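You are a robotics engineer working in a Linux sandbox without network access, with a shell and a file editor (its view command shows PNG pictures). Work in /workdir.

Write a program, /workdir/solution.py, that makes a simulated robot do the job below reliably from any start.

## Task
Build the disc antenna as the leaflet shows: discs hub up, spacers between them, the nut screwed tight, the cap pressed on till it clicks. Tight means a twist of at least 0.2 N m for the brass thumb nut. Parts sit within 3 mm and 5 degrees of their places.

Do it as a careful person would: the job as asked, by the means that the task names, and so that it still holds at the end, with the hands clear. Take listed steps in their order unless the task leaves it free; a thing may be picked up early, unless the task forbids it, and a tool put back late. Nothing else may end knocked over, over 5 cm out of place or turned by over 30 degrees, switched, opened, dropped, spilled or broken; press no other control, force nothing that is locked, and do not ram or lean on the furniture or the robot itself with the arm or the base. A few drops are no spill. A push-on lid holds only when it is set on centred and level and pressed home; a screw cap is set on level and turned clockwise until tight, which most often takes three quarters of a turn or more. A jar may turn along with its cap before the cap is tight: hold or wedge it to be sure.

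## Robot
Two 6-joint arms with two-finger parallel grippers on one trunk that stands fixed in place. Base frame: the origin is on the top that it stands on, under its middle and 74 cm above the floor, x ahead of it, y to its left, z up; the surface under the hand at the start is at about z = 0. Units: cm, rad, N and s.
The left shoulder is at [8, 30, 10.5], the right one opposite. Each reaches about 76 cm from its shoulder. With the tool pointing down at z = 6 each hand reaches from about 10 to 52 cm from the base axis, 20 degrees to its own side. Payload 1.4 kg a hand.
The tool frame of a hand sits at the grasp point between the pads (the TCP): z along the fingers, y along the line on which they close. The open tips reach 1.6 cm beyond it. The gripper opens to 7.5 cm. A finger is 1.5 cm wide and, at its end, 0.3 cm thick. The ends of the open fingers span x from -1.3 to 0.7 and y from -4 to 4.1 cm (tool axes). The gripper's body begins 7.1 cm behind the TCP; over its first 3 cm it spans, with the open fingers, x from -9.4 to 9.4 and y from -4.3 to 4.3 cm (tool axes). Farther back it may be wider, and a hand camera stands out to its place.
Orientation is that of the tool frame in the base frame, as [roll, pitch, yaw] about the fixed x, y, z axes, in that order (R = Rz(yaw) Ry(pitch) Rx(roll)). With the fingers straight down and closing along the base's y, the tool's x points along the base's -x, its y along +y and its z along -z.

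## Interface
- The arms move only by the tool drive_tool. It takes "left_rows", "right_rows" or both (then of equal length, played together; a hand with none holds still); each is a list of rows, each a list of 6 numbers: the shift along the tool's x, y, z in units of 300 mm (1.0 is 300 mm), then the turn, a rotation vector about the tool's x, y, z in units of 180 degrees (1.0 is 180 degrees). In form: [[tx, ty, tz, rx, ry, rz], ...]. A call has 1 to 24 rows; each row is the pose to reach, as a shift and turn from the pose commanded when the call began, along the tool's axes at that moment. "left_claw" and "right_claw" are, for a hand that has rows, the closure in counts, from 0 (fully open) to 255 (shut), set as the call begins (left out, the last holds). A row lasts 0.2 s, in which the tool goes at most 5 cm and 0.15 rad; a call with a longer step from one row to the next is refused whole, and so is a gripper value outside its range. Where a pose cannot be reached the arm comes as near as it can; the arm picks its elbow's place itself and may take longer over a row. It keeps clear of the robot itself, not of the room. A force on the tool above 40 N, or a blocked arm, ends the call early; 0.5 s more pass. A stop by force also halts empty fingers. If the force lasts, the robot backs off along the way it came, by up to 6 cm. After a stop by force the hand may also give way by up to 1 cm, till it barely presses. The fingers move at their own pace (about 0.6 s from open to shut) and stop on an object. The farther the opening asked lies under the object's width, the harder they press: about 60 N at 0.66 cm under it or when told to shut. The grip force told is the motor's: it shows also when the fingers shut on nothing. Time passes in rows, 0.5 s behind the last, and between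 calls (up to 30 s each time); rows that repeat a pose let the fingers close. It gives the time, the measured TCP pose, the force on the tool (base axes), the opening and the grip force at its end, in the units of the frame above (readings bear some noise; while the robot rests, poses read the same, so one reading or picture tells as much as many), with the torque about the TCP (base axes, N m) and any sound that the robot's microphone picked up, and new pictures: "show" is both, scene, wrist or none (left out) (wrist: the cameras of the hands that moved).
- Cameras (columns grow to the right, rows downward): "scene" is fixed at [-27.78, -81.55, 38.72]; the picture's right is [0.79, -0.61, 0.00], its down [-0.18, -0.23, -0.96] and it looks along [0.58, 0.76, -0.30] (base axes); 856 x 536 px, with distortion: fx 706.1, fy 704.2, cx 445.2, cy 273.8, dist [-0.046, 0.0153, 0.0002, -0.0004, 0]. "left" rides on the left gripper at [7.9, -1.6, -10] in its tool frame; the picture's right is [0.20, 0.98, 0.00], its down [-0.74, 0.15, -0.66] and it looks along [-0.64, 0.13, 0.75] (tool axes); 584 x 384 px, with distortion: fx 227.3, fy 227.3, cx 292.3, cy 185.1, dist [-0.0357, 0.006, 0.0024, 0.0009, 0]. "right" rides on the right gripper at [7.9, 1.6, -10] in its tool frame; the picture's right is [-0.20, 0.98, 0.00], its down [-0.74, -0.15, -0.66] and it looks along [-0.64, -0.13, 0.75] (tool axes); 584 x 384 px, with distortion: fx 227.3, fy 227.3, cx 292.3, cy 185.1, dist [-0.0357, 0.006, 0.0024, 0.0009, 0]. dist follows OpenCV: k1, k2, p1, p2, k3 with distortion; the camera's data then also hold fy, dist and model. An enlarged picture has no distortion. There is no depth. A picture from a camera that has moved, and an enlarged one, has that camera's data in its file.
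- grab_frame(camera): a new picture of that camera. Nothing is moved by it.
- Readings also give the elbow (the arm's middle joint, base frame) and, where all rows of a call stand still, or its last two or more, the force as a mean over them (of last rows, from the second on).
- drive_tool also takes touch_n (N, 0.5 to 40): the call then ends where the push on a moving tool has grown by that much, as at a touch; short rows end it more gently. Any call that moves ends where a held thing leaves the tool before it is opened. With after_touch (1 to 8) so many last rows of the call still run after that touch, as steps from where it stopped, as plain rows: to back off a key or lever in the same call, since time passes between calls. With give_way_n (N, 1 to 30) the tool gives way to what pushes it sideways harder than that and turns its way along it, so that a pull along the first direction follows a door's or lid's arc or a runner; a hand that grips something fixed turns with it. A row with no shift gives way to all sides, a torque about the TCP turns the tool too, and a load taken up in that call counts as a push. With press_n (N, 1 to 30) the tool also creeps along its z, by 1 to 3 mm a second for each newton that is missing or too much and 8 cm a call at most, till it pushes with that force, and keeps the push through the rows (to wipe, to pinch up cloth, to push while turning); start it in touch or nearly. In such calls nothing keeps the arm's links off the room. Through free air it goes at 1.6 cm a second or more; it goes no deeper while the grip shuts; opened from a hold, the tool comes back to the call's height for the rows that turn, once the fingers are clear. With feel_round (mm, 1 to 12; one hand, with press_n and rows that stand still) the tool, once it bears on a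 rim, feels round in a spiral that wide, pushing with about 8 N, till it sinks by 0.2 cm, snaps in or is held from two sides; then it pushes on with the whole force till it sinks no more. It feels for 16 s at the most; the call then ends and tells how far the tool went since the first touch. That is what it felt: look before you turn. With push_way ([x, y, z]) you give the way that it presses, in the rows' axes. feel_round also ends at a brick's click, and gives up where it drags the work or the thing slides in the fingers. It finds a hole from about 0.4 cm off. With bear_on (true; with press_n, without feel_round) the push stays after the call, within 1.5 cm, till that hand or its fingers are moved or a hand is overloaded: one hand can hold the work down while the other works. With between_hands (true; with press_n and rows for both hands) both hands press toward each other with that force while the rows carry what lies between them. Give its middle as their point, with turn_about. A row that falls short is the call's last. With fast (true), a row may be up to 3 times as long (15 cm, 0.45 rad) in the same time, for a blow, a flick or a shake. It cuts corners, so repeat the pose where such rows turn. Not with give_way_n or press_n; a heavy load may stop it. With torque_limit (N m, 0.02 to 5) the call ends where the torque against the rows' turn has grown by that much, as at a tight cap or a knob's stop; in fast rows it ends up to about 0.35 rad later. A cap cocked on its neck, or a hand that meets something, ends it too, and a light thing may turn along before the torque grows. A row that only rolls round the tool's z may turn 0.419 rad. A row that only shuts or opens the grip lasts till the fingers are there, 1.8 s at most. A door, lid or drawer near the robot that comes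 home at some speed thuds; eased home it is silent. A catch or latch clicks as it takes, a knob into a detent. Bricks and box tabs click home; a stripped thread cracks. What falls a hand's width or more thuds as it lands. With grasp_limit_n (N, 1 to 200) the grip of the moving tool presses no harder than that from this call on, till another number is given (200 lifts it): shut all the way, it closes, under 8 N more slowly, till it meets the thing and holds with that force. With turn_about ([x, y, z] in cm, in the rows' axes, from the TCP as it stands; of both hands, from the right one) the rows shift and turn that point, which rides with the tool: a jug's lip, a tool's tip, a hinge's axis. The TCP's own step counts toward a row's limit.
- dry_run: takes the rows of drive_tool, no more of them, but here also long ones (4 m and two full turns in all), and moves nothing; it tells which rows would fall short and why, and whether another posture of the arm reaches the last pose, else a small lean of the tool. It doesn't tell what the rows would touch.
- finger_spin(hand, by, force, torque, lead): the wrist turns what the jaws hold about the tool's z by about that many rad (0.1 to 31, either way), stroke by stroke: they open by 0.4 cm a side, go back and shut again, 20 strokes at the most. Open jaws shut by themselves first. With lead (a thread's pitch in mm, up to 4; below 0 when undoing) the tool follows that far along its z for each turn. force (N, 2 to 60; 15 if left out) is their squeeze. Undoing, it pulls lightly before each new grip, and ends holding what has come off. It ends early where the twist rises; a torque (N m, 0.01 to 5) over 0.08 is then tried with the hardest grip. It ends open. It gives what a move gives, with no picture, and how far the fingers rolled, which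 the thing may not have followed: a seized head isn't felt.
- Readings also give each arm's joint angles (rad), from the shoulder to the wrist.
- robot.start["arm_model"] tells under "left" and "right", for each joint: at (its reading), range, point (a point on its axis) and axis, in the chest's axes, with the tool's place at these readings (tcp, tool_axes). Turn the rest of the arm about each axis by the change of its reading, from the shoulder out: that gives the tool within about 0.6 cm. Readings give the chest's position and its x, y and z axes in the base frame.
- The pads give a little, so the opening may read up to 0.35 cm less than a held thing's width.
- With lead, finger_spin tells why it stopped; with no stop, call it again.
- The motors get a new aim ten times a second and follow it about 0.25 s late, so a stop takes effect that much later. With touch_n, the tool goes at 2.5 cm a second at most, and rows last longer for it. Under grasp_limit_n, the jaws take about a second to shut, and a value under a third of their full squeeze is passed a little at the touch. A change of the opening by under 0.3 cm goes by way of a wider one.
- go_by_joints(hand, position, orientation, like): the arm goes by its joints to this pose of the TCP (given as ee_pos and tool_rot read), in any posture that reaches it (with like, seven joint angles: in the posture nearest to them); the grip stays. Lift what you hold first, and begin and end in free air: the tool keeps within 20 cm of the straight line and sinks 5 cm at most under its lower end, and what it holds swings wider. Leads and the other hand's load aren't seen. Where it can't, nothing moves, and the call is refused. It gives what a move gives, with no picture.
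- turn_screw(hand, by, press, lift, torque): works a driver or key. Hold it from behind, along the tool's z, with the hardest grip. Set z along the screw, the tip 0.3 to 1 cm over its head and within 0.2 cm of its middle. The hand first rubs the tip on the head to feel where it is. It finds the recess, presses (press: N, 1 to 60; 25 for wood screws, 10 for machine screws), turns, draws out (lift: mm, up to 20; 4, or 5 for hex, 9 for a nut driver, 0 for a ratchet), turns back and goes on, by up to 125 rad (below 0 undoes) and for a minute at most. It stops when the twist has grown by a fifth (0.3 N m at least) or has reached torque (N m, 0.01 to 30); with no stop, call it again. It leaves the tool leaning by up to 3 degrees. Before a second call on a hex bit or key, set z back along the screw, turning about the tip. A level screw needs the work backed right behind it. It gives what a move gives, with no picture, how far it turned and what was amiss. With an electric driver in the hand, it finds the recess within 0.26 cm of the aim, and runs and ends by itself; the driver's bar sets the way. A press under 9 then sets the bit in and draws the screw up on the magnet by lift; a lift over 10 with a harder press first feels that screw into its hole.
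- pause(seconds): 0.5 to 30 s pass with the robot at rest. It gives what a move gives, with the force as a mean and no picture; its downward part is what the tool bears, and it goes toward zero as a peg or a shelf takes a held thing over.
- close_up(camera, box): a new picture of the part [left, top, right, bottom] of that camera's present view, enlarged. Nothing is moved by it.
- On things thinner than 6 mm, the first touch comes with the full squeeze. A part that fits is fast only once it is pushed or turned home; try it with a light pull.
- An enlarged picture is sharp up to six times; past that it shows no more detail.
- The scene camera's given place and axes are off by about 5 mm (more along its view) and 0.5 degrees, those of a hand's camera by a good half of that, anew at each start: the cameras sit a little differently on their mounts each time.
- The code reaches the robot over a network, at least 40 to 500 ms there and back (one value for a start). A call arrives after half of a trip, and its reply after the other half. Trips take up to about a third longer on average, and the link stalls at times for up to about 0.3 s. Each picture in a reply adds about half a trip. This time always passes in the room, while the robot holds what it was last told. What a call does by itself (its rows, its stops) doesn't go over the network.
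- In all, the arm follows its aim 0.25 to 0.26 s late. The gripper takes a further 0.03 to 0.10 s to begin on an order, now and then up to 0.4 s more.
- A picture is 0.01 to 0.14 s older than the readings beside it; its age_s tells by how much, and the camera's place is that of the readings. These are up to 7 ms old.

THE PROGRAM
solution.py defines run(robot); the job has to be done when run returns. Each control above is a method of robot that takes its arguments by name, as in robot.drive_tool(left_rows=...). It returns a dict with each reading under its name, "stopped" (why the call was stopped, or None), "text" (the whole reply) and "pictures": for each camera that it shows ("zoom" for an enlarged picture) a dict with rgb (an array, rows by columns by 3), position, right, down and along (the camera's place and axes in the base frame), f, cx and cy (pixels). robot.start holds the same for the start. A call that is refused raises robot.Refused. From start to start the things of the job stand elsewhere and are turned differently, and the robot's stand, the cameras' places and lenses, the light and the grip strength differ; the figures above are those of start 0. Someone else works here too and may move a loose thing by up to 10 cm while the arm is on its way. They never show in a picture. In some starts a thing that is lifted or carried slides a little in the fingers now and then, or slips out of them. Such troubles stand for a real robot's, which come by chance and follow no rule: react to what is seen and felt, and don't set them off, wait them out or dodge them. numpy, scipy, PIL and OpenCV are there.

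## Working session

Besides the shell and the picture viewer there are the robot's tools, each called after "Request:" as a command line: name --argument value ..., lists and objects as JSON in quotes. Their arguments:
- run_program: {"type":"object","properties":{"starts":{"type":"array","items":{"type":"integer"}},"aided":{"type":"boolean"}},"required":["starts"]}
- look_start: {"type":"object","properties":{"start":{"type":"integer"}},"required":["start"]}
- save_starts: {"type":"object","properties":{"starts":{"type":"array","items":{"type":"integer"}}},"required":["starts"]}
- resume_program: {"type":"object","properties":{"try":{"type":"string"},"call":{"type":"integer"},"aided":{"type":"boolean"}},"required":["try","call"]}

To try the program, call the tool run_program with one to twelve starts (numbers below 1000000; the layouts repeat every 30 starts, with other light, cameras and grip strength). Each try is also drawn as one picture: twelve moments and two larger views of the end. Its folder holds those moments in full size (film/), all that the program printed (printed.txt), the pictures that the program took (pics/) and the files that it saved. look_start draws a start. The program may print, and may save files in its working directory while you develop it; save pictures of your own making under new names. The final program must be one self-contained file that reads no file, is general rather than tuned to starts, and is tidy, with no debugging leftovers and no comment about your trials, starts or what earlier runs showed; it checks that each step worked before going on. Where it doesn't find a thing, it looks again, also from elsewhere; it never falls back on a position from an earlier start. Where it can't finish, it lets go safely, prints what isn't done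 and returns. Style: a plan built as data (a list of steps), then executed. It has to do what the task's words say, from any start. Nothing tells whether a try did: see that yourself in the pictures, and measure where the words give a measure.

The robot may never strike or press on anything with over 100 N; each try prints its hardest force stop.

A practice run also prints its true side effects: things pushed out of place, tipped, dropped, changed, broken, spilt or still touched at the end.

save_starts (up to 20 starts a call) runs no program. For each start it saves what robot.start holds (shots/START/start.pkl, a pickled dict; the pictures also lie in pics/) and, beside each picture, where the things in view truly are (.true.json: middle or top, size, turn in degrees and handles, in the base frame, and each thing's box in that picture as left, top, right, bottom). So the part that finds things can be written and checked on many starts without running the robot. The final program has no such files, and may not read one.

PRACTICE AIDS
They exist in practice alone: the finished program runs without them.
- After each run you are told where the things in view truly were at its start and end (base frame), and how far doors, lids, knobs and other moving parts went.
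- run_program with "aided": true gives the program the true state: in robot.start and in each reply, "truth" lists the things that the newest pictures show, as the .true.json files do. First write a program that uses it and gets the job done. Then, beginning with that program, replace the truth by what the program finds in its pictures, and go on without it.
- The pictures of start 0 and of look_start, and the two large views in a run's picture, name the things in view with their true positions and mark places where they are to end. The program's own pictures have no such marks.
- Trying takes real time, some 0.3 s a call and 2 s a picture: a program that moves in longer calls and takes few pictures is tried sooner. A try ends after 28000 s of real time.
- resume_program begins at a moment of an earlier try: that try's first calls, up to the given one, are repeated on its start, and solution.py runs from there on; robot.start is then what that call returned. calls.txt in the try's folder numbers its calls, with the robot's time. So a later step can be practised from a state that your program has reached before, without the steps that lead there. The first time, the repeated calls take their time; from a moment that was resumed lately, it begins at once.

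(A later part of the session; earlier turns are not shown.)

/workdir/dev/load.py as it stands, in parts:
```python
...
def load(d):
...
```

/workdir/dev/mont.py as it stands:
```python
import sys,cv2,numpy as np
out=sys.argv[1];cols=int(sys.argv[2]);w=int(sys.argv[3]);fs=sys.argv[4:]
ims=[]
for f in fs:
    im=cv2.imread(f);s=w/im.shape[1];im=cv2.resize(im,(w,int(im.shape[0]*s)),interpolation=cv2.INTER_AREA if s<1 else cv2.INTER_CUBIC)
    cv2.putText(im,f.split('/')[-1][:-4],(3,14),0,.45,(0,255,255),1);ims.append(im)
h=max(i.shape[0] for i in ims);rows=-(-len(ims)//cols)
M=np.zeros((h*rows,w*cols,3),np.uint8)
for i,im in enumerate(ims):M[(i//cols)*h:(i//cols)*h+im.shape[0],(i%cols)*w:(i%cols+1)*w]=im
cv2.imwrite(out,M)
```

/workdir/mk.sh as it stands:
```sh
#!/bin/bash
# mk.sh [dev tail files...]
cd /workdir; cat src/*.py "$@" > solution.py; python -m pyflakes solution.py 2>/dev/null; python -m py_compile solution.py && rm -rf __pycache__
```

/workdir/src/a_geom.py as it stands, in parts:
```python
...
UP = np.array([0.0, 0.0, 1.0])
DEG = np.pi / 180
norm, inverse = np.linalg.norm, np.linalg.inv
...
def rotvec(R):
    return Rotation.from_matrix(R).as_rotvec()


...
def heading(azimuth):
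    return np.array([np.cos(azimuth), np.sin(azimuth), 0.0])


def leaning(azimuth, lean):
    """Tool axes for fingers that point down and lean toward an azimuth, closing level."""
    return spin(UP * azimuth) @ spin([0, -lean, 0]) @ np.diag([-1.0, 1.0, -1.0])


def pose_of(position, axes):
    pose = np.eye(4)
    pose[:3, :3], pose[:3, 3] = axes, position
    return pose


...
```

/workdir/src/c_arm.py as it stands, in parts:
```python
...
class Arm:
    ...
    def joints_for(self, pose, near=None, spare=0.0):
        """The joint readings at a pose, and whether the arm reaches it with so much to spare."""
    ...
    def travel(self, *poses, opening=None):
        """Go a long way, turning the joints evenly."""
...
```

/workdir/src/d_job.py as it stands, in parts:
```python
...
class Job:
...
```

View /workdir/runs/028_start9/film.png

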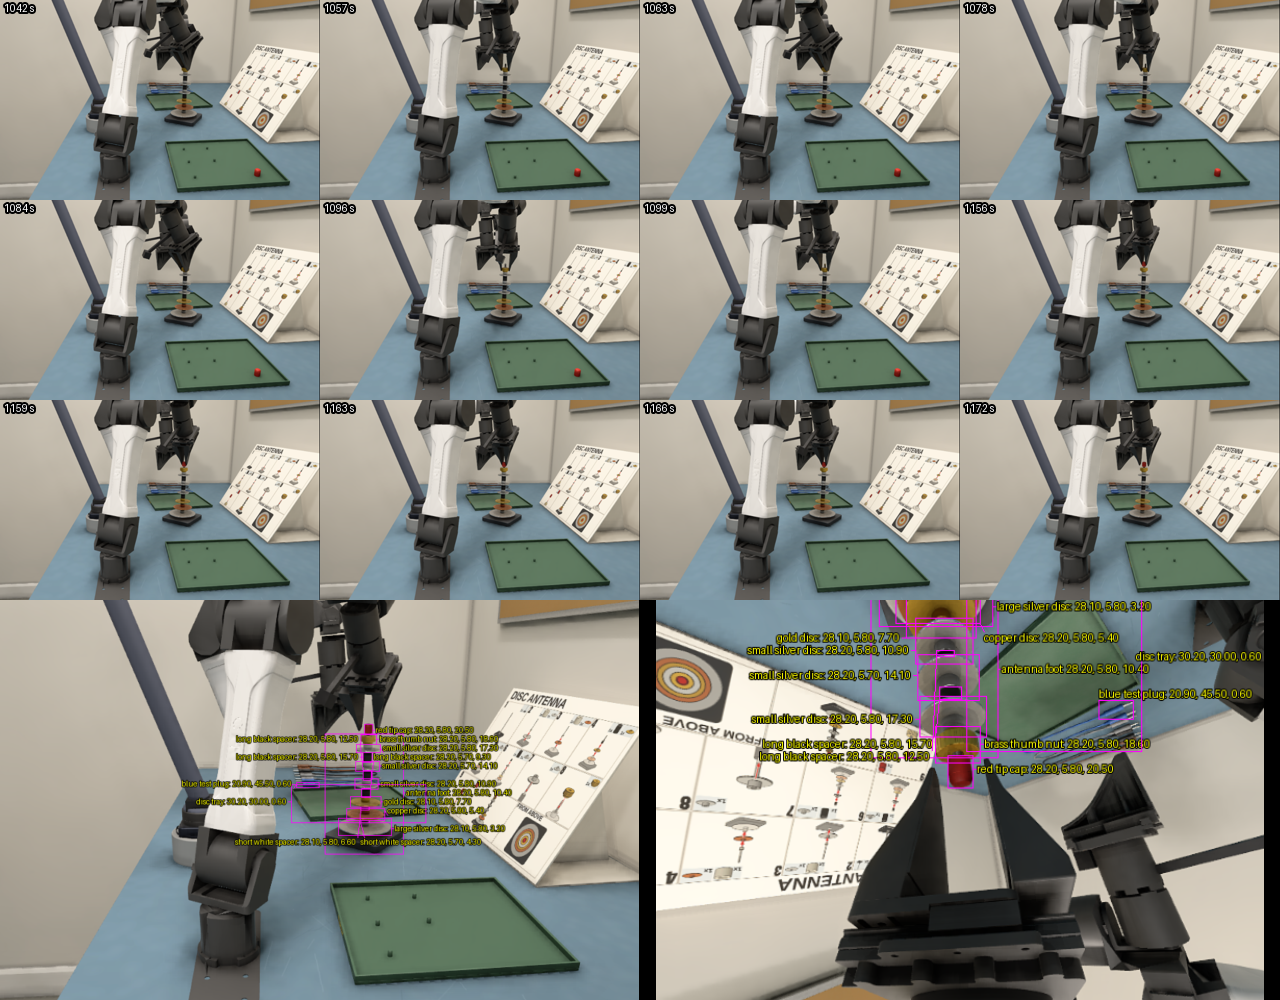

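```bash
cd /workdir && cat dev/e9.py; cat dev/e10.py dev/e11.py dev/e12.py | head -70; grep -n "robot's body\|dry" -r runs/*/printed.txt | head -5; python - <<'E'
import pickle,numpy as np
s=pickle.load(open('shots/7/start.pkl','rb'))
print(s['arm_model']['left'])
E
```

```text
def tell(J, a, tag, az0, look=True):
    r = a.reply; F = spin(UP * az0); n = f = None
    if look:
        v = a.robot.grab_frame(camera='scene')
        t = {x['name']: x for x in v.get('truth', [])}
        n = t.get('brass thumb nut'); f = t.get('antenna foot')
    held = a.held.carried(a.pose)
    print(tag, 'nut-rod', (held.base - a.rod) @ F, 'tilt', (np.cross(UP, held.axis) @ F / DEG)[:2], 'F', r[a.side + '_force'] @ F, 'T', r[a.side + '_wrist_torque'] @ F, 'w', a.width, '|', n and [n.get(k) for k in ('centre', 'tilt', 'yaw')], f and [f.get(k) for k in ('centre', 'tilt', 'yaw')])
    return n
def main(robot):
    J = restore(robot, '/workdir/runs/018_start9/cp_nut.pkl'); R = J.arms['right']
    az = J.bearing(R, R.rod)
    J.check_held(R, NUT, 0.3)
    for out in (-0.25, -0.1, -0.4):
        goal = shifted(J.on_rod(R, Fit(R.rod, UP), az), heading(az) * out)
        J.descend(R, goal, [1.0, 0.6, 0.25])
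        J.descend(R, goal, [-0.1, -0.5], free=False)
        if R.pose[2, 3] < goal[2, 3] - 0.3: break
    else: return
    for h in (-1.0, -1.6, -2.1, -2.4):
        R.move(shifted(goal, UP * h), free=False); tell(J, R, 'h %.1f' % h, az, False)
    R.errors[-2:] = R.held.carried(R.pose).base[:2]
    def at(a, h): return turn_about(R.rod, spin(UP * a * DEG)) @ shifted(J.on_rod(R, Fit(R.rod, UP), az), UP * h)
    A = 45; h = -2.2
    R.move(*[at(a, h) for a in np.linspace(0, -A, 8)[1:]], free=False)
    for k in range(32):
        R.grip(3.6)
        R.move(*[at(a, h) for a in np.linspace(-A, A, 14)[1:]])
        tell(J, R, 'back', az + A * DEG, False)
        R.grip(0)
        if R.width < 2.2: return
        ok = R.move(*[at(a, h - 0.025) for a in np.linspace(A, -A, 16)[1:]], free=False, torque_limit=0.15)
        tell(J, R, 'turn %d' % k, az - A * DEG, k % 4 == 0 or not ok)
        h -= 0.025
        if not ok: break
    R.look_at([R.rod + UP * (h + 0.7)], 2.0)
    checkpoint(J, 'set')
    now = np.arctan2(R.pose[1, 2], R.pose[0, 2]) - az
    print('stopped at', now / DEG)
    for a in now / DEG - np.arange(1, 12) * 2:
        if a < -52: break
        R.move(at(a, h), free=False); tell(J, R, 'more %.0f lag %.1f' % (a, (np.arctan2(R.pose[1, 2], R.pose[0, 2]) - az) / DEG - a), az + a * DEG)
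NAMES = {'large silver disc': LARGE_DISC, 'copper disc': COPPER_DISC, 'gold disc': GOLD_DISC, 'small silver disc': SMALL_DISC, 'short white spacer': WHITE_SPACER, 'long black spacer': BLACK_SPACER, 'brass thumb nut': NUT, 'red tip cap': CAP}
def main(robot):
    J = Job(robot); D = []
    things = [(NAMES[t['name']], np.r_[t['centre'][:2], 0.4]) for t in robot.start['truth'] if t['name'] in NAMES]
    for side, a in J.arms.items():
        a.find_own_fingers()
        mine = [t for t in things if (t[1][1] - np.mean([x[1][1] for x in things if x[0] in (LARGE_DISC, COPPER_DISC, GOLD_DISC)]) > -22) == (side == 'left')]
        c = np.mean([t[1] for t in mine], 0); az = J.bearing(a, c); r = norm((c - a.root)[:2])
        for i, (back, z, lean) in enumerate([(2, 13, 0.1), (-2, 7.5, 0.56)]):
            a.travel(pose_of(a.root + heading(az) * max(r - back, 22 if i == 0 else 27) + UP * z, leaning(az, lean)), opening=0.2 if i == 0 else 7)
            for kind, base in sorted(mine, key=lambda t: t[0].axis_sd):
                w = a.view(a.lens, a.pose)
                if not w.inside(w.project(np.vstack(kind.solid.bodies(base, UP))), 12).all(): continue
                view = a.look_at(np.vstack(kind.solid.bodies(base, UP)), 1.6)
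                fit = find_solid(view, kind.solid, base, UP, 2.0, 5 * DEG)
                if fit.score > 0.6:
                    D.append(dict(group=(side, i), kind=KINDS.index(kind), true=base, picture=view.picture, blocked=view.blocked > 0, eye=view.eye, axes=view.axes, base=fit.base, axis=fit.axis))
                    if i == 0 and kind.axis_sd < 0.01: a.learn(fit, kind.solid, 0.4, kind.axis_sd)
        a.travel(J.lookout(a, 0))
    pickle.dump(D, open('cal.pkl', 'wb')); print(len(D))
def main(robot):
    J = Job(robot); R = J.arms['right']
    az = 0.5; F = spin(UP * az)
    c = R.root + heading(az) * 42 + UP * 19.5
    P = pose_of(c, leaning(az, 35 * DEG))
    R.travel(shifted(P, -heading(az) * 12), opening=0.2)
    def show(tag, g): print(tag, (gap_between(g, R.pose).reshape(2, 3) @ F).ravel() * [10, 10, 10, 57, 57, 57], 'droop', R.droop / DEG, 'T', R.reply['right_wrist_torque'] @ F, 'F', R.reply['right_force'] @ F)
    P = shifted(P, -heading(az) * 6); c = P[:3, 3]
    for h in (0, -.3, -.6, -.9, -.6, -.3, -.6, -.5, -.4, -.5, -.5, -.5):
        g = shifted(P, UP * h); R.move(g); show('h %4.1f' % h, g)
    for d in ([.2, 0, 0], [0, .2, 0], [0, -.2, 0], [-.2, 0, 0], [0, 0, 0]):
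        g = shifted(P, F @ d); R.move(g); show('d %s' % d, g)
    for a in (15, 30, 45, 30, 15, 0, -15, -30, -45, -30):
        g = turn_about(c, spin(UP * a * DEG)) @ P; R.move(g, free=False); show('a %3d' % a, g)
def tell(J, a, tag, az0, look=True):
    r = a.reply; F = spin(UP * az0); n = f = None
    if look:
        v = a.robot.grab_frame(camera='scene')
        t = {x['name']: x for x in v.get('truth', [])}
        n = t.get('brass thumb nut'); f = t.get('antenna foot')
    held = a.held.carried(a.pose)
    print(tag, 'nut-rod', (held.base - a.rod) @ F, 'tilt', (np.cross(UP, held.axis) @ F / DEG)[:2], 'F', r[a.side + '_force'] @ F, 'T', r[a.side + '_wrist_torque'] @ F, 'w', a.width, '|', n and [n.get(k) for k in ('centre', 'tilt', 'yaw')], f and [f.get(k) for k in ('centre', 'tilt', 'yaw')])
    return n
def main(robot):
    J = restore(robot, '/workdir/runs/026_start9/cp_set.pkl'); R = J.arms['right']
    az = J.bearing(R, R.rod); h = -2.8
    def at(a, h): return turn_about(R.rod, spin(UP * a * DEG)) @ shifted(J.on_rod(R, Fit(R.rod, UP), az), UP * h)
    A = 45; now = -38
    for k in range(3):
        R.grip(3.6)
        R.move(*[at(a, h) for a in np.linspace(now, A, 14)[1:]])
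        R.look_at([R.rod + UP * (h + 0.7)], 2.0)
        R.grip(0); tell(J, R, 'shut', az + A * DEG)
        if R.width < 2.1: return
        for i, a in enumerate(np.arange(A - 5, -A - 1, -5)):
            R.move(at(a, h), free=False); now = a
            lag = (np.arctan2(R.pose[1, 2], R.pose[0, 2]) - az) / DEG - a
            tell(J, R, '%3.0f lag %.1f' % (a, lag), az + a * DEG, i % 3 == 2)
            if lag > 8: break
runs/009_start2/printed.txt:1:STOP None ["right hand out of reach, approached as far as the arm can: row 1 (row 1: the arm would meet the robot's body; short by 1.2 cm and 0.0 rad)"]
runs/009_start9/printed.txt:1:STOP None ["right hand out of reach, approached as far as the arm can: row 4 (row 4: the arm would meet the robot's body; short by 0.3 cm and 0.07 rad)"]
runs/011_start2/printed.txt:23:   #58 None ["right hand out of reach, approached as far as the arm can: row 7 (row 7: the arm would meet the robot's body; short by 2.0 cm and 0.035 rad)"]
runs/018_start2/printed.txt:19:   #21 None ["left hand out of reach, approached as far as the arm can: row 17 (row 17: the arm would meet the robot's body; short by 1.5 cm and 0.07 rad)", 'the left forearm leant on something, up to 14 N']
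{'at': [0.00489, 0.43197, 0.0, 1.27339, 1.42593, 1.56259, 0.01326], 'range': [[-2.58309, 3.01942], [-1.53589, 2.05949], [0.0, 0.0], [0.03491, 3.05433], [-1.53589, 1.53589], [0.03491, 3.10669], [-2.05949, 2.05949]], 'point': [[6.0, 30.0, -4.09], [8.0, 29.99, 0.0], [8.0, 29.99, 0.0], [19.05, 29.93, 23.98], [44.14, 29.81, 26.64], [48.16, 29.79, 19.28], [44.25, 29.78, 15.71]], 'axis': [[0.0, 0.0, -1.0], [0.0049, 1.0, 0.0], [0.0, 0.0, 0.0], [0.0049, 1.0, 0.0], [0.0049, 1.0, 0.0], [0.9999, -0.0049, 0.0103], [-0.0102, 0.0083, 0.9999]], 'slides': [False, False, False, False, False, False, False], 'tcp': [39.98, 29.64, 2.56], 'tool_axes': [[-0.9999, -0.0084, -0.0102], [-0.0083, 0.9999, -0.0084], [0.0102, -0.0083, -0.9999]]}
```

```bash
cd /workdir && sed -n 1,75p runs/018_start16/printed.txt | cut -c1-200
```

```text
True [ 0.01 -0.18 -0.16]
inspect gold disc score 0.89 [ 0.23  0.18 -0.27] [-0.64 -0.02  0.  ]
      learn [0.27 0.64 0.02] chi 0.3
inspect small silver disc score 0.85 [ 0.11 -0.    0.08] [-0.41 -0.06  0.  ]
      learn [-0.08  0.41  0.06] chi 0.4
inspect small silver disc score 0.86 [ 0.19  0.05 -0.1 ] [-0.1  -0.31  0.  ]
      learn [0.1  0.1  0.31] chi 0.7
True [-0.21  0.12 -0.12]
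inspect small silver disc score 0.80 [-0.68 -0.27  0.68] [ 1.05 -2.9   0.  ]
      learn [-0.68 -1.05  2.9 ] chi 4.6
inspect black spacer score 0.81 [ 0.3   0.01 -0.24] [ 0.25  0.21 -0.  ]
      learn [ 0.24 -0.25 -0.21] chi 0.6
inspect black spacer score 0.85 [-0.03  0.03 -0.17] [-0.32 -0.22  0.  ]
      learn [0.17 0.32 0.22] chi 0.9
foot 2 0.31094664335250854 [41.19  5.69  1.2 ]
foot 0 0.9683540463447571 [41.69  6.69  1.2 ]
rod score 17.7 out/side/up [-0.12  0.89  0.14] tilt [ 0.19 -0.04  0.  ] eye [-12.97   3.36   7.72]
      learn [-0.39 -0.81 -0.14 -0.14  0.14] chi 0.2
      -> [-0.02  0.86  0.  ] [0. 0. 0.] [42.14  7.42 20.7 ]
rod score 18.2 out/side/up [ 0.42 -0.03  0.  ] tilt [-0.01 -0.    0.  ] eye [-13.47  -6.48   7.57]
      learn [-0.34  0.25 -0.    0.01 -0.  ] chi 2.7
      -> [ 0.11 -0.15 -0.  ] [ 0.02 -0.   -0.  ] [42.14  7.24 20.7 ]
rod score 18.1 out/side/up [-0.02 -0.13  0.01] tilt [-0.19 -0.02  0.  ] eye [-12.78  -1.64   7.82]
      learn [ 0.09  0.1  -0.01  0.17 -0.08] chi 4.4
      -> [ 0.   -0.13 -0.  ] [-0.   -0.07 -0.  ] [42.12  7.19 20.7 ]
rod score 18.2 out/side/up [ 0.01 -0.11  0.01] tilt [-0.14  0.04  0.  ] eye [-12.98   3.38   7.72]
      learn [ 0.05  0.1  -0.01  0.1  -0.11] chi 2.5
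      -> [ 0.18 -0.04  0.  ] [ 0.   -0.05  0.  ] [42.28  7.1  20.7 ]
rod score 18.2 out/side/up [ 0.17 -0.17  0.23] tilt [-0.06  0.01  0.  ] eye [-13.2    2.58   0.71]
      learn [-0.05  0.24 -0.23  0.04 -0.04] chi 12.8
      -> [ 0.16 -0.21  0.05] [ 0.03 -0.09  0.05] [42.33  6.93 20.7 ]
rod score 17.2 out/side/up [0.08 0.18 0.31] tilt [-1.01 -0.27  0.  ] eye [-13.48  -3.44   6.51]
      learn [ 0.05 -0.17 -0.31  0.51  0.91] chi 0.7
      -> [ 0.33  0.3  -0.  ] [ 0.01 -0.02 -0.  ] [41.68  7.14 20.7 ]
rod score 18.1 out/side/up [0.36 0.04 0.2 ] tilt [ 0.09 -0.04  0.  ] eye [-14.45   6.7    5.67]
      learn [-0.21 -0.29 -0.2  -0.09 -0.04] chi 2.6
      -> [0.04 0.17 0.03] [ 0.02 -0.02  0.03] [41.56  7.29 20.7 ]
rod score 18.1 out/side/up [ 0.06  0.12 -0.1 ] tilt [-0.03  0.    0.  ] eye [-13.32   1.52   6.16]
      learn [ 0.05 -0.12  0.1   0.02  0.02] chi 3.6
      -> [ 0.06  0.16 -0.02] [ 0.01  0.07 -0.02] [41.53  7.39 20.7 ]
rod score 18.1 out/side/up [ 0.04 -0.05 -0.04] tilt [0.04 0.01 0.  ] eye [-13.48  -3.66   6.16]
      learn [-0.06  0.    0.04 -0.02 -0.03] chi 0.8
      -> [-0.03  0.01 -0.  ] [ 0.01 -0.02 -0.  ] [41.48  7.38 20.7 ]
rod score 18.0 out/side/up [0.03 0.14 0.11] tilt [0.24 0.05 0.  ] eye [-13.79  -2.98  -1.22]
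      learn [ 0.09 -0.12 -0.11 -0.13 -0.21] chi 6.6
      -> [0.06 0.23 0.03] [-0.    0.07  0.03] [41.41  7.52 20.7 ]
===== large silver disc
sighting 1 0.6569905 [39.51 35.25  0.4 ]
inspect large silver disc score 0.90 [ 0.12 -0.07 -0.04] [ 0.11 -0.19  0.  ]
      learn [ 0.04 -0.11  0.19] chi 0.3
azimuth 0.0 2.0 lean 32.0
inspect large silver disc score 0.87 [0.05 0.37 0.2 ] [ 0.08 -0.3   0.  ]
      learn [-0.2  -0.08  0.3 ] chi 1.7
  down 1.5899999999999999 [-0.04  0.07 -0.    0.07  0.02  0.38] [ 0.59 -0.1   2.5 ]
inspect large silver disc score 0.81 [-0.01 -0.01  0.12] [-0.06 -0.01  0.  ]
      learn [-0.12  0.06  0.01] chi 0.8
  down 0.9 [ 0.14  0.13  0.05 -0.03 -0.24  0.39] [ 0.39 -1.28  3.3 ]
  down 0.4 [ 0.    0.04  0.   -0.12 -0.24  0.28] [-0.74 -0.79  3.8 ]
  down 0 [ 0.1  -0.01  0.08 -0.02  0.04  0.22] [-0.1  -0.59  3.1 ]
gripped 1.47 59.9 [ 0.11  0.01  0.05 -0.07  0.03  0.19]
held score 0.84 [0.79 0.01 1.88] [ 0.04  0.   -0.01] [-0.08  0.06  0.05] 1.47
held score 0.84 [0.79 0.01 1.89] [-0.  0.  0.] [ 0.01  0.03 -0.  ] 1.47
rod score 18.2 out/side/up [-0.02  0.07 -0.05] tilt [-0.01  0.    0.  ] eye [-12.4    3.05   7.9 ]
      learn [-0.02 -0.07  0.05  0.01 -0.01] chi 1.6
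      -> [-0.06  0.03 -0.01] [-0.01  0.05 -0.01] [42.22  7.06 20.7 ]
rod score 18.2 out/side/up [-0.02  0.15  0.05] tilt [-0.1   0.02  0.  ] eye [-12.7    3.13   1.65]
      learn [-0.06 -0.14 -0.05  0.07 -0.07] chi 5.9
      -> [-0.03  0.18  0.01] [-0.    0.09  0.01] [42.24  7.16 20.7 ]
  down 1.3 [-0.17 -0.01 -0.16  0.07  0.77 -0.13] [8.27 0.01 3.9 ]
  down 0.9 [-0.16  0.06 -0.12  0.    0.26  0.07] [ 8.18 -0.04  5.4 ]
  down 0.55 [ 0.07  0.04  0.04 -0.    0.09  0.01] [ 7.54 -0.33  4.7 ]
  down 0.25 [ 0.04 -0.   -0.06 -0.    0.15 -0.05] [ 8.54 -0.05  5.  ]
held score 0.83 [0.79 0.01 1.88] [ 0.   -0.   -0.01] [-0.    0.01  0.  ] 1.47
  down -0.1 [-0.08 -0.05 -0.18 -0.08  0.4  -0.05] [8.51 0.76 6.  ]
  down -0.4 [-0.05  0.03  0.03 -0.08  0.4   0.07] [ 7.03 -1.59  5.4 ]
```

```bash
cd /workdir && cat > dev/e14.py <<'E'
def main(robot):
    J = Job(robot); L = J.arms['left']; D = []
    L.travel(pose_of(L.root + heading(-0.3) * 32 + UP * 24, leaning(-0.3, 0.6)), opening=2.5)
    for z in (2, 8, 14.5, 19, 24):
        for lean in (32, 42):
            for da in (0, -30, -60, 40):
                for r in (27, 25, 23, 21, 19, 17, 15):
                    P = pose_of(L.root + heading(-0.3) * r + UP * z, leaning(-0.3 + da * DEG, lean * DEG))
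                    if not L.joints_for(P, spare=0.02)[1]:
                        D.append((z, lean, da, r, P, 'ik')); break
                    st = inverse(L.order) @ P
                    t = robot.dry_run(left_rows=[np.r_[st[:3, 3] / 30, rotvec(st[:3, :3]) / np.pi].tolist()])['text']
                    D.append((z, lean, da, r, P, t))
                    if len(D) == 1: print(t)
                    if 'short' in t and 'no row' not in t.lower(): break
                print(z, lean, da, r, D[-1][-1][:110])
    pickle.dump(D, open('dry.pkl', 'wb'))
E
./mk.sh dev/hook.py dev/e14.py
```

```text
(no output)
```

Request:
run_program --starts '[3]' --aided true

```text
start 3: the program ran to its end; ended at 47 s after 242 calls; force stops 0; side effects: none; picture: runs/029_start3/film.png
truly, at the start (base frame, cm): antenna foot middle [39.2, -9.9, 10.4], turned 137.0 degrees; large silver disc middle [40.6, 22.5, 1.0], turned -89.0 degrees; short white spacer middle [26.1, -33.9, 1.0], turned -124.0 degrees; copper disc middle [41.9, 11.9, 1.0], turned -89.0 degrees; short white spacer middle [27.5, -41.2, 1.0], turned 127.0 degrees; gold disc middle [28.9, 23.5, 1.0], turned -89.0 degrees; long black spacer middle [27.8, -46.5, 1.4], turned -90.0 degrees; long black spacer middle [34.4, -32.5, 1.4], turned -90.0 degrees; small silver disc middle [33.0, 16.4, 1.0], turned -89.0 degrees; long black spacer middle [34.4, -39.5, 1.4], turned -90.0 degrees; small silver disc middle [42.4, -33.5, 1.0], turned -90.0 degrees; brass thumb nut middle [42.4, -39.2, 1.1], turned 176.0 degrees; red tip cap middle [41.9, -45.3, 1.2], turned 6.0 degrees; blue test lead middle [38.0, 37.5, 0.3]; spacer tray middle [35.6, -39.5, 0.6], turned -90.0 degrees; disc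 tray middle [35.2, 17.6, 0.6], turned -89.0 degrees
truly, at the end (base frame, cm): antenna foot middle [39.2, -9.9, 10.4], turned 137.0 degrees; large silver disc middle [40.6, 22.5, 1.0], turned -89.0 degrees; short white spacer middle [26.1, -33.9, 1.0], turned -124.0 degrees; copper disc middle [41.9, 11.9, 1.0], turned -89.0 degrees; short white spacer middle [27.5, -41.2, 1.0], turned 127.0 degrees; gold disc middle [28.9, 23.5, 1.0], turned -89.0 degrees; long black spacer middle [27.8, -46.5, 1.4], turned -90.0 degrees; long black spacer middle [34.4, -32.5, 1.4], turned -90.0 degrees; small silver disc middle [33.0, 16.4, 1.0], turned -89.0 degrees; long black spacer middle [34.4, -39.5, 1.4], turned -90.0 degrees; small silver disc middle [42.4, -33.5, 1.0], turned -90.0 degrees; brass thumb nut middle [42.4, -39.2, 1.1], turned 176.0 degrees; red tip cap middle [41.9, -45.3, 1.2], turned 6.0 degrees; spacer tray middle [35.6, -39.5, 0.6], turned -90.0 degrees; disc tray middle [35.2, 17.6, 0.6], turned -89.0 degrees; blue test lead middle [38.0, 37.5, 0.3]
every row is in reach
2 32 0 19 left hand would fall short: row 1 (row 1: the arm would meet the robot's body; short by 4.1 cm and 0.0 rad; no
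2 32 -30 17 left hand would fall short: row 1 (row 1: the arm would meet the robot's body; short by 5.9 cm and 0.122 rad; 
2 32 -60 15 every row is in reach
2 32 40 15 every row is in reach
2 42 0 19 left hand would fall short: row 1 (row 1: the arm would meet the robot's body; short by 5.1 cm and 0.017 rad; 
2 42 -30 17 left hand would fall short: row 1 (row 1: the arm would meet the robot's body; short by 7.3 cm and 0.14 rad; a
2 42 -60 15 every row is in reach
2 42 40 15 left hand would fall short: row 1 (row 1: the arm would meet the robot's body; short by 1.9 cm and 0.052 rad; 
8 32 0 19 left hand would fall short: row 1 (row 1: the arm would meet the robot's body; short by 1.9 cm and 0.0 rad; no
8 32 -30 17 left hand would fall short: row 1 (row 1: the arm would meet the robot's body; short by 1.0 cm and 0.017 rad; 
8 32 -60 15 every row is in reach
8 32 40 15 every row is in reach
8 42 0 21 left hand would fall short: row 1 (row 1: the arm would meet the robot's body; short by 1.5 cm and 0.017 rad; 
8 42 -30 19 left hand would fall short: row 1 (row 1: the arm would meet the robot's body; short by 0.9 cm and 0.017 rad; 
8 42 -60 15 every row is in reach
8 42 40 15 every row is in reach
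14.5 32 0 15 every row is in reach
14.5 32 -30 15 every row is in reach
14.5 32 -60 15 every row is in reach
14.5 32 40 15 every row is in reach
14.5 42 0 15 left hand would fall short: row 1 (row 1: the arm would meet the robot's body; short by 1.2 cm and 0.0 rad; no
14.5 42 -30 15 every row is in reach
14.5 42 -60 15 ik
14.5 42 40 15 every row is in reach
19 32 0 15 every row is in reach
19 32 -30 15 every row is in reach
19 32 -60 17 ik
19 32 40 15 every row is in reach
19 42 0 15 every row is in reach
19 42 -30 15 every row is in reach
19 42 -60 19 ik
19 42 40 15 every row is in reach
24 32 0 15 every row is in reach
24 32 -30 15 ik
24 32 -60 27 ik
24 32 40 17 ik
24 42 0 15 every row is in reach
24 42 -30 15 every row is in reach
24 42 -60 27 ik
24 42 40 17 ik
```

```bash
cd /workdir && ls runs/018_start16/o00* | grep jpg | tr '\n' ' '; ls runs/018_start16/pics | grep right | tr '\n' ' '; ls runs/018_start16/pics | grep left | tr '\n' ' '
```

```text
runs/018_start16/o0005_inspect.jpg runs/018_start16/o0006_inspect.jpg runs/018_start16/o0007_inspect.jpg runs/018_start16/o0012_inspect.jpg runs/018_start16/o0013_inspect.jpg runs/018_start16/o0014_inspect.jpg runs/018_start16/o0020_rod.jpg runs/018_start16/o0022_rod.jpg runs/018_start16/o0024_rod.jpg runs/018_start16/o0026_rod.jpg runs/018_start16/o0028_rod.jpg runs/018_start16/o0031_rod.jpg runs/018_start16/o0033_rod.jpg runs/018_start16/o0035_rod.jpg runs/018_start16/o0037_rod.jpg runs/018_start16/o0039_rod.jpg runs/018_start16/o0045_inspect.jpg runs/018_start16/o0047_inspect.jpg runs/018_start16/o0050_inspect.jpg runs/018_start16/o0057_held.jpg runs/018_start16/o0059_held.jpg runs/018_start16/o0060_rod.jpg runs/018_start16/o0062_rod.jpg runs/018_start16/o0069_held.jpg runs/018_start16/o0078_held.jpg runs/018_start16/o0085_inspect.jpg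 runs/018_start16/o0087_inspect.jpg runs/018_start16/o0090_inspect.jpg runs/018_start16/o0097_held.jpg runs/018_start16/o0099_held.jpg 000_right.json 000_right.png 012_right.json 012_right.png 098_right.json 098_right.png 143_right.json 143_right.png 193_right.json 193_right.png 235_right.json 235_right.png 283_right.json 283_right.png 325_right.json 325_right.png 371_right.json 371_right.png 412_right.json 412_right.png 458_right.json 458_right.png 498_right.json 498_right.png 501_right.json 501_right.png 546_right.json 546_right.png 549_right.json 549_right.png 000_left.json 000_left.png 004_left.json 004_left.png 017_left.json 017_left.png 020_left.json 020_left.png 049_left.json 049_left.png 051_left.json 051_left.png 094_left.json 094_left.png 147_left.json 147_left.png 189_left.json 189_left.png 239_left.json 239_left.png 280_left.json 280_left.png 328_left.json 328_left.png 368_left.json 368_left.png 416_left.json 416_left.png 455_left.json 455_left.png 
```

```bash
cd /workdir && R=runs/018_start16; python dev/mont.py /tmp/m.png 3 584 $R/o0069_held.jpg $R/o0078_held.jpg $R/pics/094_left.png $R/pics/143_right.png $R/pics/235_right.png $R/pics/325_right.png $R/pics/368_left.png $R/pics/498_right.png $R/pics/546_right.png
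```

```text
(no output)
```

View /tmp/m.png

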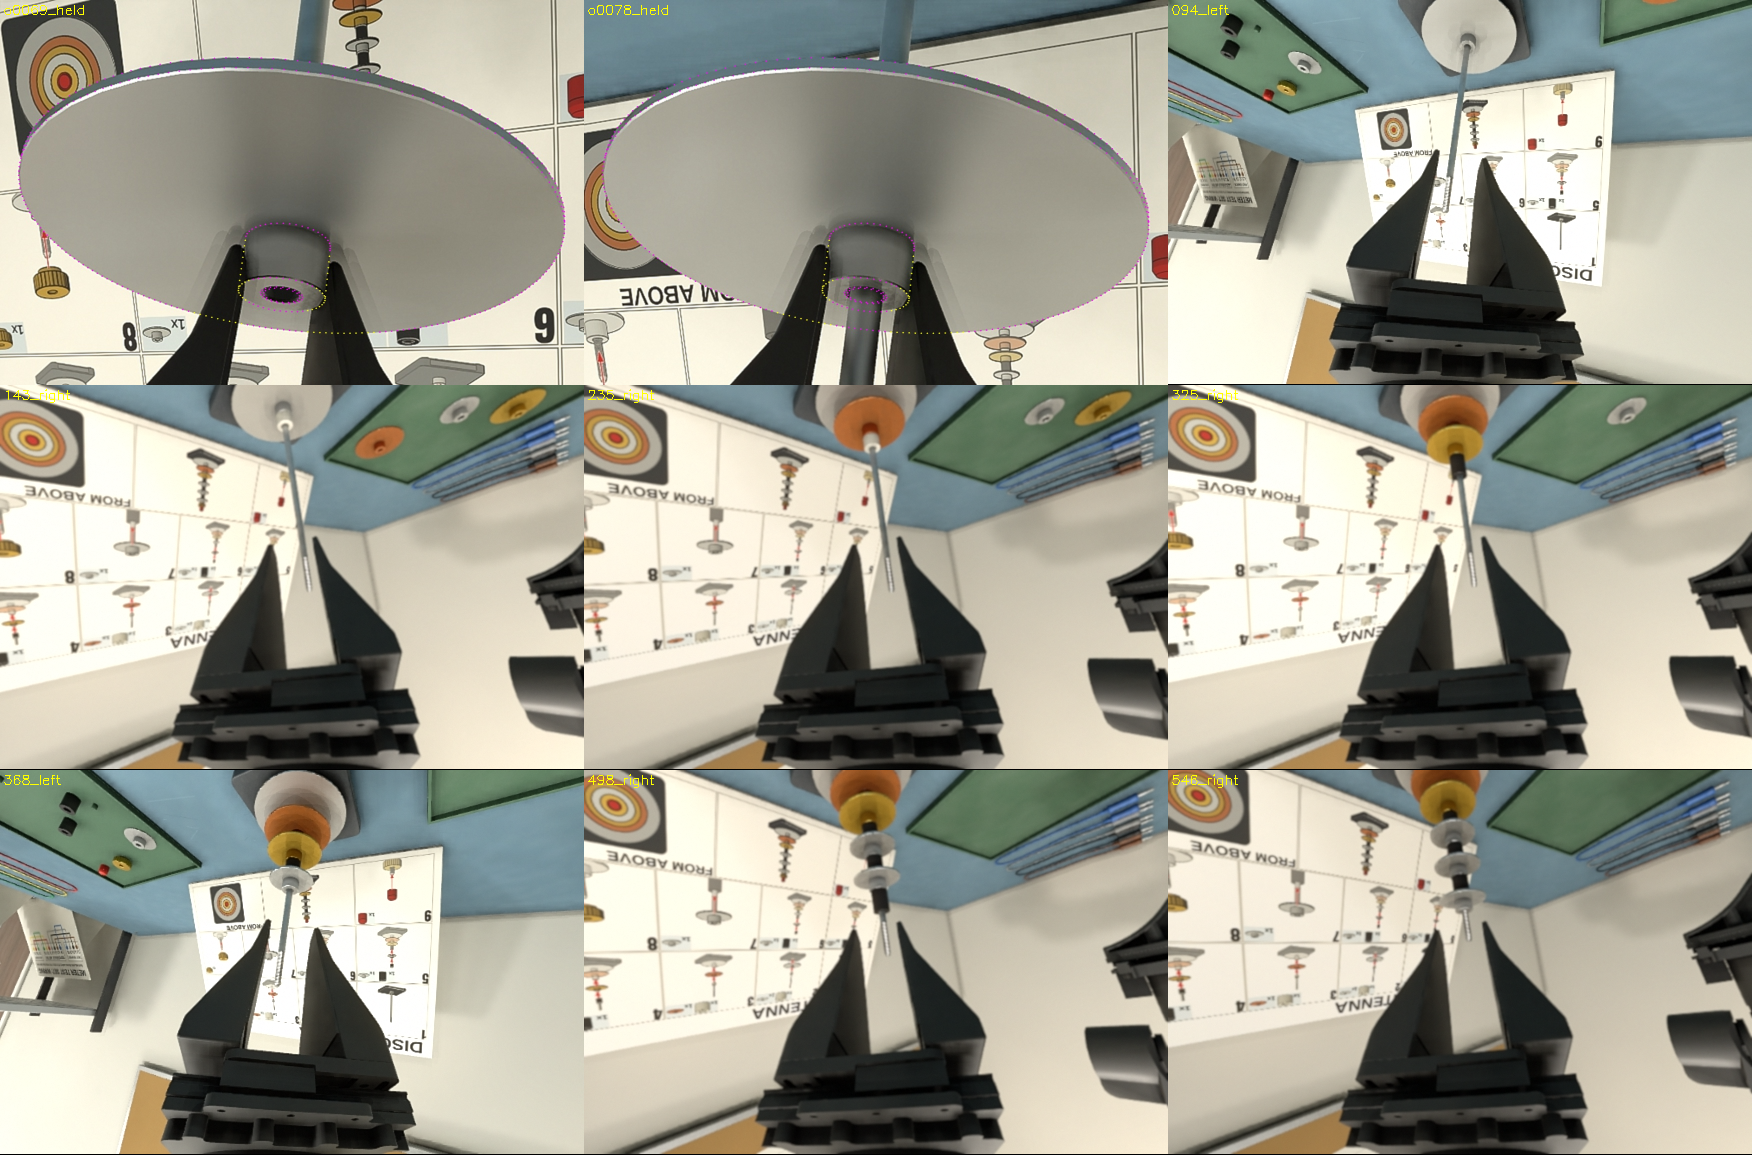

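```bash
cd /workdir && cp -r src dev/src_old && grep -h "^inspect" runs/018_start{9,16}/printed.txt runs/017_start*/printed.txt | awk '{k=$2" "$3; for(i=1;i<=NF;i++) if($i=="score") s=$(i+1); a[k]=a[k]" "s} END{for(k in a) print k":"a[k]}' | cut -c1-260; grep -h "^held" runs/018_start{9,16}/printed.txt | awk '{printf "%s ",$3}'; echo; grep -h "heard\|leave\|left the\|slipp" runs/*/printed.txt | cut -c1-220 | sort | uniq -c | sort -rn | sed 's/#[0-9]*//' | awk '{$1="";print}' | sort | uniq -c | sort -rn | head; python - <<'E'
import pickle
L=pickle.load(open('/workdir/runs/028_start9/log.pkl','rb'))
for e in L:
    if 'snap' in e['r']['text']: print({k:v for k,v in e['r'].items() if k not in('truth',)})
E
grep -v "learn\|down" runs/028_start9/printed.txt | cut -c1-200 | head -40
```

```text
copper disc: 0.89 0.87 0.73 0.89 0.88 0.78 0.90 0.87 0.77 0.87 0.89 0.87 0.75
large silver: 0.89 0.88 0.74 0.90 0.87 0.81 0.90 0.88 0.81 0.85 0.85 0.84 0.67 0.89 0.88 0.74
white spacer: 0.85 0.83 0.80 0.82 0.82 0.81 0.85 0.80 0.70 0.84 0.81 0.76 0.85 0.80 0.71 0.83 0.81 0.76 0.83 0.82 0.82
small silver: 0.84 0.85 0.86 0.84 0.78 0.72 0.84 0.71 0.72 0.86 0.75 0.75 0.85 0.86 0.80 0.85 0.72 0.74 0.87 0.73 0.74 0.80 0.73 0.68 0.85 0.87 0.79 0.85 0.72 0.74 0.85 0.73 0.75 0.80 0.72 0.68 0.81 0.84 0.84 0.86
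gold disc: 0.89 0.89 0.85 0.76 0.89 0.89 0.85 0.78 0.89 0.89 0.85 0.78 0.89
black spacer: 0.84 0.89 0.83 0.86 0.84 0.91 0.83 0.81 0.89 0.85 0.84 0.81 0.85 0.76 0.83 0.79 0.86 0.82 0.79 0.84 0.80 0.77 0.78 0.86 0.81 0.86 0.81 0.86 0.80 0.77 0.86 0.82 0.81 0.83 0.87 0.84 0.90
brass thumb: 0.89 0.88 0.84 0.90 0.85 0.82 0.89 0.87 0.81 0.90
0.85 0.85 0.83 0.80 0.76 0.71 0.73 0.66 0.77 0.78 0.79 0.77 0.78 0.77 0.72 0.66 0.74 0.76 0.73 0.71 0.92 0.88 0.93 0.74 0.73 0.74 0.74 0.69 0.91 0.88 0.91 0.77 0.74 0.75 0.74 0.70 0.93 0.88 0.92 0.75 0.75 0.76 0.76 0.75 0.79 0.77 0.80 0.84 0.84 0.83 0.77 0.80 0.74 0.78 0.67 0.77 0.79 0.79 0.74 0.85 0.77 0.73 0.74 0.73 0.74 0.75 0.71 0.93 0.91 0.92 0.71 0.75 0.74 0.74 0.69 0.84 0.87 0.90 0.68 0.75 0.75 0.75 0.71 0.87 0.91 0.92 0.70 0.73 0.72 0.69 0.61 0.69 0.72 0.67 
     12  None ['heard: thud']
      1  None ['heard: snap']
{'stopped': None, 'text': "t: 1161.2\nleft_ee_pos: [21.8, 29.52, 16.2]\nleft_tool_rot: [-3.121, 0.082, -3.11]\nleft_force: [-0.3, -0.1, 0.4]\nleft_wrist_torque: [-0.01, 0.01, 0.02]\nleft_width: 0.16\nleft_grasp_force: 0.0\nleft_joint angles: [0.002, -0.328, 0.0, 1.939, 1.449, 1.552, 0.031]\nleft_elbow: [-0.67, 29.96, 35.44]\nright_ee_pos: [27.54, 5.66, 21.96]\nright_tool_rot: [3.016, 0.586, -2.239]\nright_force: [1.3, 0.6, 14.2]\nright_wrist_torque: [-0.21, 0.07, 0.05]\nright_width: 1.29\nright_grasp_force: 54.2\nright_joint angles: [0.99, 0.229, 0.0, 1.257, 1.063, 1.494, 0.073]\nright_elbow: [10.83, -22.84, 36.23]\nright joints allow a turn about the tool's z of: [1.92, -2.094]\nchest position: [-0.01, 0.01, 10.49]\nchest axes: [[1.0, 0.0, 0.0001], [0.0, 1.0, 0.0], [-0.0001, 0.0, 1.0]]\nheard: snap", 't': 1161.2, 'left_ee_pos': [21.8, 29.52, 16.2], 'left_tool_rot': [-3.121, 0.082, -3.11], 'left_force': [-0.3, -0.1, 0.4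], 'left_wrist_torque': [-0.01, 0.01, 0.02], 'left_width': 0.16, 'left_grasp_force': 0.0, 'left_joint angles': [0.002, -0.328, 0.0, 1.939, 1.449, 1.552, 0.031], 'left_elbow': [-0.67, 29.96, 35.44], 'right_ee_pos': [27.54, 5.66, 21.96], 'right_tool_rot': [3.016, 0.586, -2.239], 'right_force': [1.3, 0.6, 14.2], 'right_wrist_torque': [-0.21, 0.07, 0.05], 'right_width': 1.29, 'right_grasp_force': 54.2, 'right_joint angles': [0.99, 0.229, 0.0, 1.257, 1.063, 1.494, 0.073], 'right_elbow': [10.83, -22.84, 36.23], "right joints allow a turn about the tool's z of": [1.92, -2.094], 'chest position': [-0.01, 0.01, 10.49], 'chest axes': [[1.0, 0.0, 0.0001], [0.0, 1.0, 0.0], [-0.0001, 0.0, 1.0]], 'heard': 'snap'}
18.1
nut 0.83 disc 0.86 gap -0.01 [ 0.24 -0.04 -0.2 ]
shut nut-rod [ 0.02 -0.23 -2.6 ] tilt [-0.08  0.01] F [-5.43  7.81 -0.1 ] T [-0.29  0.02 -0.04] w 2.47 | [[28.7, 5.8, 18.6], 0, -45.0] [[28.7, 5.8, 10.4], 0, 148.0]
 28 lag 1.2 nut-rod [ 0.1  -0.07 -2.59] tilt [-0.49 -0.41] F [ 5.55 -5.69  4.9 ] T [0.06 0.09 0.24] w 2.47 | None None
 19 lag 2.0 nut-rod [ 0.08 -0.06 -2.58] tilt [-0.54 -0.51] F [ 5.13 -4.09  4.9 ] T [-0.04 -0.14  0.25] w 2.47 | [[28.7, 5.8, 18.6], 0, -62.0] [[28.7, 5.8, 10.4], 0, 148.0]
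 10 lag 1.7 nut-rod [ 0.04 -0.17 -2.59] tilt [-0.61 -0.7 ] F [ 6.68 -1.58  5.2 ] T [-0.13 -0.14  0.25] w 2.47 | None None
  0 lag 1.7 nut-rod [ 0.03 -0.17 -2.6 ] tilt [-0.72 -0.54] F [ 3.78 -1.25  1.5 ] T [-0.1  -0.08  0.29] w 2.47 | [[28.7, 5.8, 18.6], 0, -81.0] [[28.7, 5.8, 10.4], 0, 148.0]
-10 lag 1.7 nut-rod [ 0.02 -0.18 -2.63] tilt [-0.7  -0.32] F [-6.29 -1.41 -0.4 ] T [-0.06  0.09  0.34] w 2.47 | None None
-19 lag 2.2 nut-rod [ 0.02 -0.28 -2.61] tilt [-0.66 -0.28] F [-6.07 -2.23 -0.9 ] T [-0.24  0.06  0.34] w 2.47 | [[28.7, 5.8, 18.6], 0, -99.0] [[28.7, 5.8, 10.4], 0, 148.0]
-28 lag 1.9 nut-rod [-0.02 -0.18 -2.63] tilt [-0.71 -0.2 ] F [-4.93 -5.28 -1.2 ] T [-0.07  0.07  0.37] w 2.47 | None None
-38 lag 2.1 nut-rod [-0.02 -0.2  -2.6 ] tilt [-0.73  0.09] F [-3.1  -5.28 -0.5 ] T [-0.15  0.18  0.4 ] w 2.47 | [[28.7, 5.8, 18.6], 0, -119.0] [[28.7, 5.8, 10.4], 0, 148.0]
nut 0.83 disc 0.85 gap -0.03 [ 0.01  0.06 -0.18]
shut nut-rod [-0.   -0.11 -2.69] tilt [-0.02 -0.18] F [ 4.07 -6.09  5.6 ] T [0.07 0.16 0.05] w 2.45 | [[28.7, 5.8, 18.6], 0, -119.0] [[28.7, 5.8, 10.4], 0, 148.0]
 28 lag 1.7 nut-rod [ 0.01 -0.06 -2.67] tilt [-0.44  0.03] F [ 4.26 -5.79  1.8 ] T [-0.01 -0.08  0.36] w 2.43 | None None
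 19 lag 1.6 nut-rod [-0.   -0.04 -2.66] tilt [-0.49 -0.27] F [ 6.9 -5.4  3.6] T [ 0.07 -0.02  0.4 ] w 2.43 | [[28.7, 5.8, 18.6], 0, -135.0] [[28.7, 5.8, 10.4], 0, 148.0]
 10 lag 1.0 nut-rod [-0.19 -0.08 -2.69] tilt [-0.16  0.33] F [ 5.71 -2.11  4.  ] T [-0.12 -0.08  0.08] w 2.36 | None None
  0 lag 1.6 nut-rod [-0.18 -0.11 -2.73] tilt [-0.68  0.13] F [ 6.61 -1.2   5.9 ] T [-0.08  0.18  0.38] w 2.32 | [[28.7, 5.8, 18.6], 0, -144.0] [[28.7, 5.8, 10.4], 0, 148.0]
-10 lag 1.5 nut-rod [-0.19 -0.17 -2.74] tilt [-0.75  0.42] F [-7.31 -2.07 -3.  ] T [-0.06 -0.16  0.38] w 2.31 | None None
-19 lag 1.9 nut-rod [-0.21 -0.18 -2.75] tilt [-0.82  0.47] F [ 0.1  -1.98  0.4 ] T [-0.04  0.09  0.49] w 2.31 | [[28.7, 5.8, 18.6], 0, -161.0] [[28.7, 5.8, 10.4], 0, 148.0]
-28 lag 1.9 nut-rod [-0.26 -0.16 -2.75] tilt [-0.87  0.58] F [-5.12 -5.64 -2.2 ] T [-0.01  0.13  0.43] w 2.31 | None None
-38 lag 1.4 nut-rod [-0.27 -0.2  -2.71] tilt [-1.03  0.98] F [-4.13 -6.72 -2.6 ] T [-0.06  0.19  0.43] w 2.31 | [[28.7, 5.8, 18.6], 0, -180.0] [[28.7, 5.8, 10.4], 0, 147.0]
nut 0.83 disc 0.84 gap -0.02 [-0.03 -0.01 -0.16]
shut nut-rod [-0.04  0.06 -2.65] tilt [0.25 0.21] F [-4.67  6.14 -0.4 ] T [ 0.01 -0.11 -0.03] w 2.46 | [[28.7, 5.8, 18.6], 0, -180.0] [[28.7, 5.8, 10.4], 0, 147.0]
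 28 lag 1.5 nut-rod [ 0.    0.13 -2.61] tilt [-0.27 -0.22] F [ 3.35 -5.76  5.7 ] T [ 0.13 -0.12  0.39] w 2.46 | [[28.7, 5.8, 18.6], 0, 172.0] [[28.7, 5.8, 10.4], 0, 147.0]
 19 lag 2.1 nut-rod [-0.06  0.09 -2.65] tilt [-0.35 -0.06] F [ 4.89 -4.77  4.8 ] T [-0.05 -0.13  0.47] w 2.46 | [[28.6, 5.8, 18.6], 0, 163.0] [[28.6, 5.8, 10.4], 0, 147.0]
 10 lag 1.9 nut-rod [-0.14  0.11 -2.65] tilt [-0.46 -0.  ] F [ 5.24 -3.29  6.4 ] T [-0.05  0.3   0.5 ] w 2.46 | [[28.6, 5.8, 18.6], 0, 154.0] [[28.6, 5.8, 10.4], 0, 146.0]
  0 lag 2.2 nut-rod [-0.18  0.04 -2.65] tilt [-0.47  0.08] F [ 6.25 -1.2   5.6 ] T [-0.09  0.2   0.52] w 2.46 | [[28.5, 5.8, 18.6], 0, 145.0] [[28.5, 5.8, 10.4], 0, 145.0]
-10 lag 4.0 nut-rod [-0.4   0.2  -2.68] tilt [-0.63  0.64] F [-8.16 -3.52  0.  ] T [ 0.08 -0.04  0.9 ] w 2.47 | [[28.2, 5.8, 18.6], 0, 140.0] [[28.2, 5.8, 10.4], 0, 141.0]
nut 0.78 disc 0.86 gap 0.02 [-0.53 -0.15 -0.1 ]
sighting 0 1.6018867 [ 19.32 -50.32   0.4 ]
inspect red cap score 0.46 [-0.12 -0.05 -0.57] [-3.38 -1.08  0.  ]
sighting 0 1.9153863 [ 20.94 -50.32   0.4 ]
inspect red cap score 0.47 [-1.3  -1.03 -1.58] [-3.21 -8.25  0.  ]
sighting 1 0.040220298 [ 37.9  -34.57   0.4 ]
inspect red cap score 0.78 [0.04 0.08 0.09] [-1.17 -2.06  0.  ]
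azimuth 0.0 2.0 lean 32.0
inspect red cap score 0.77 [ 0.12 -0.12  0.03] [-1.17 -3.93  0.  ]
inspect red cap score 0.61 [ 0.02 -0.02  0.01] [-0.86 -3.7   0.  ]
gripped 1.29 53.7 [ 0.2   0.08  0.04 -0.38 -0.13  0.21]
held score 0.57 [ 0.51 -0.08  2.26] [-0.28  0.05  0.28] [ 0.67 -0.63 -0.42] 1.29
```

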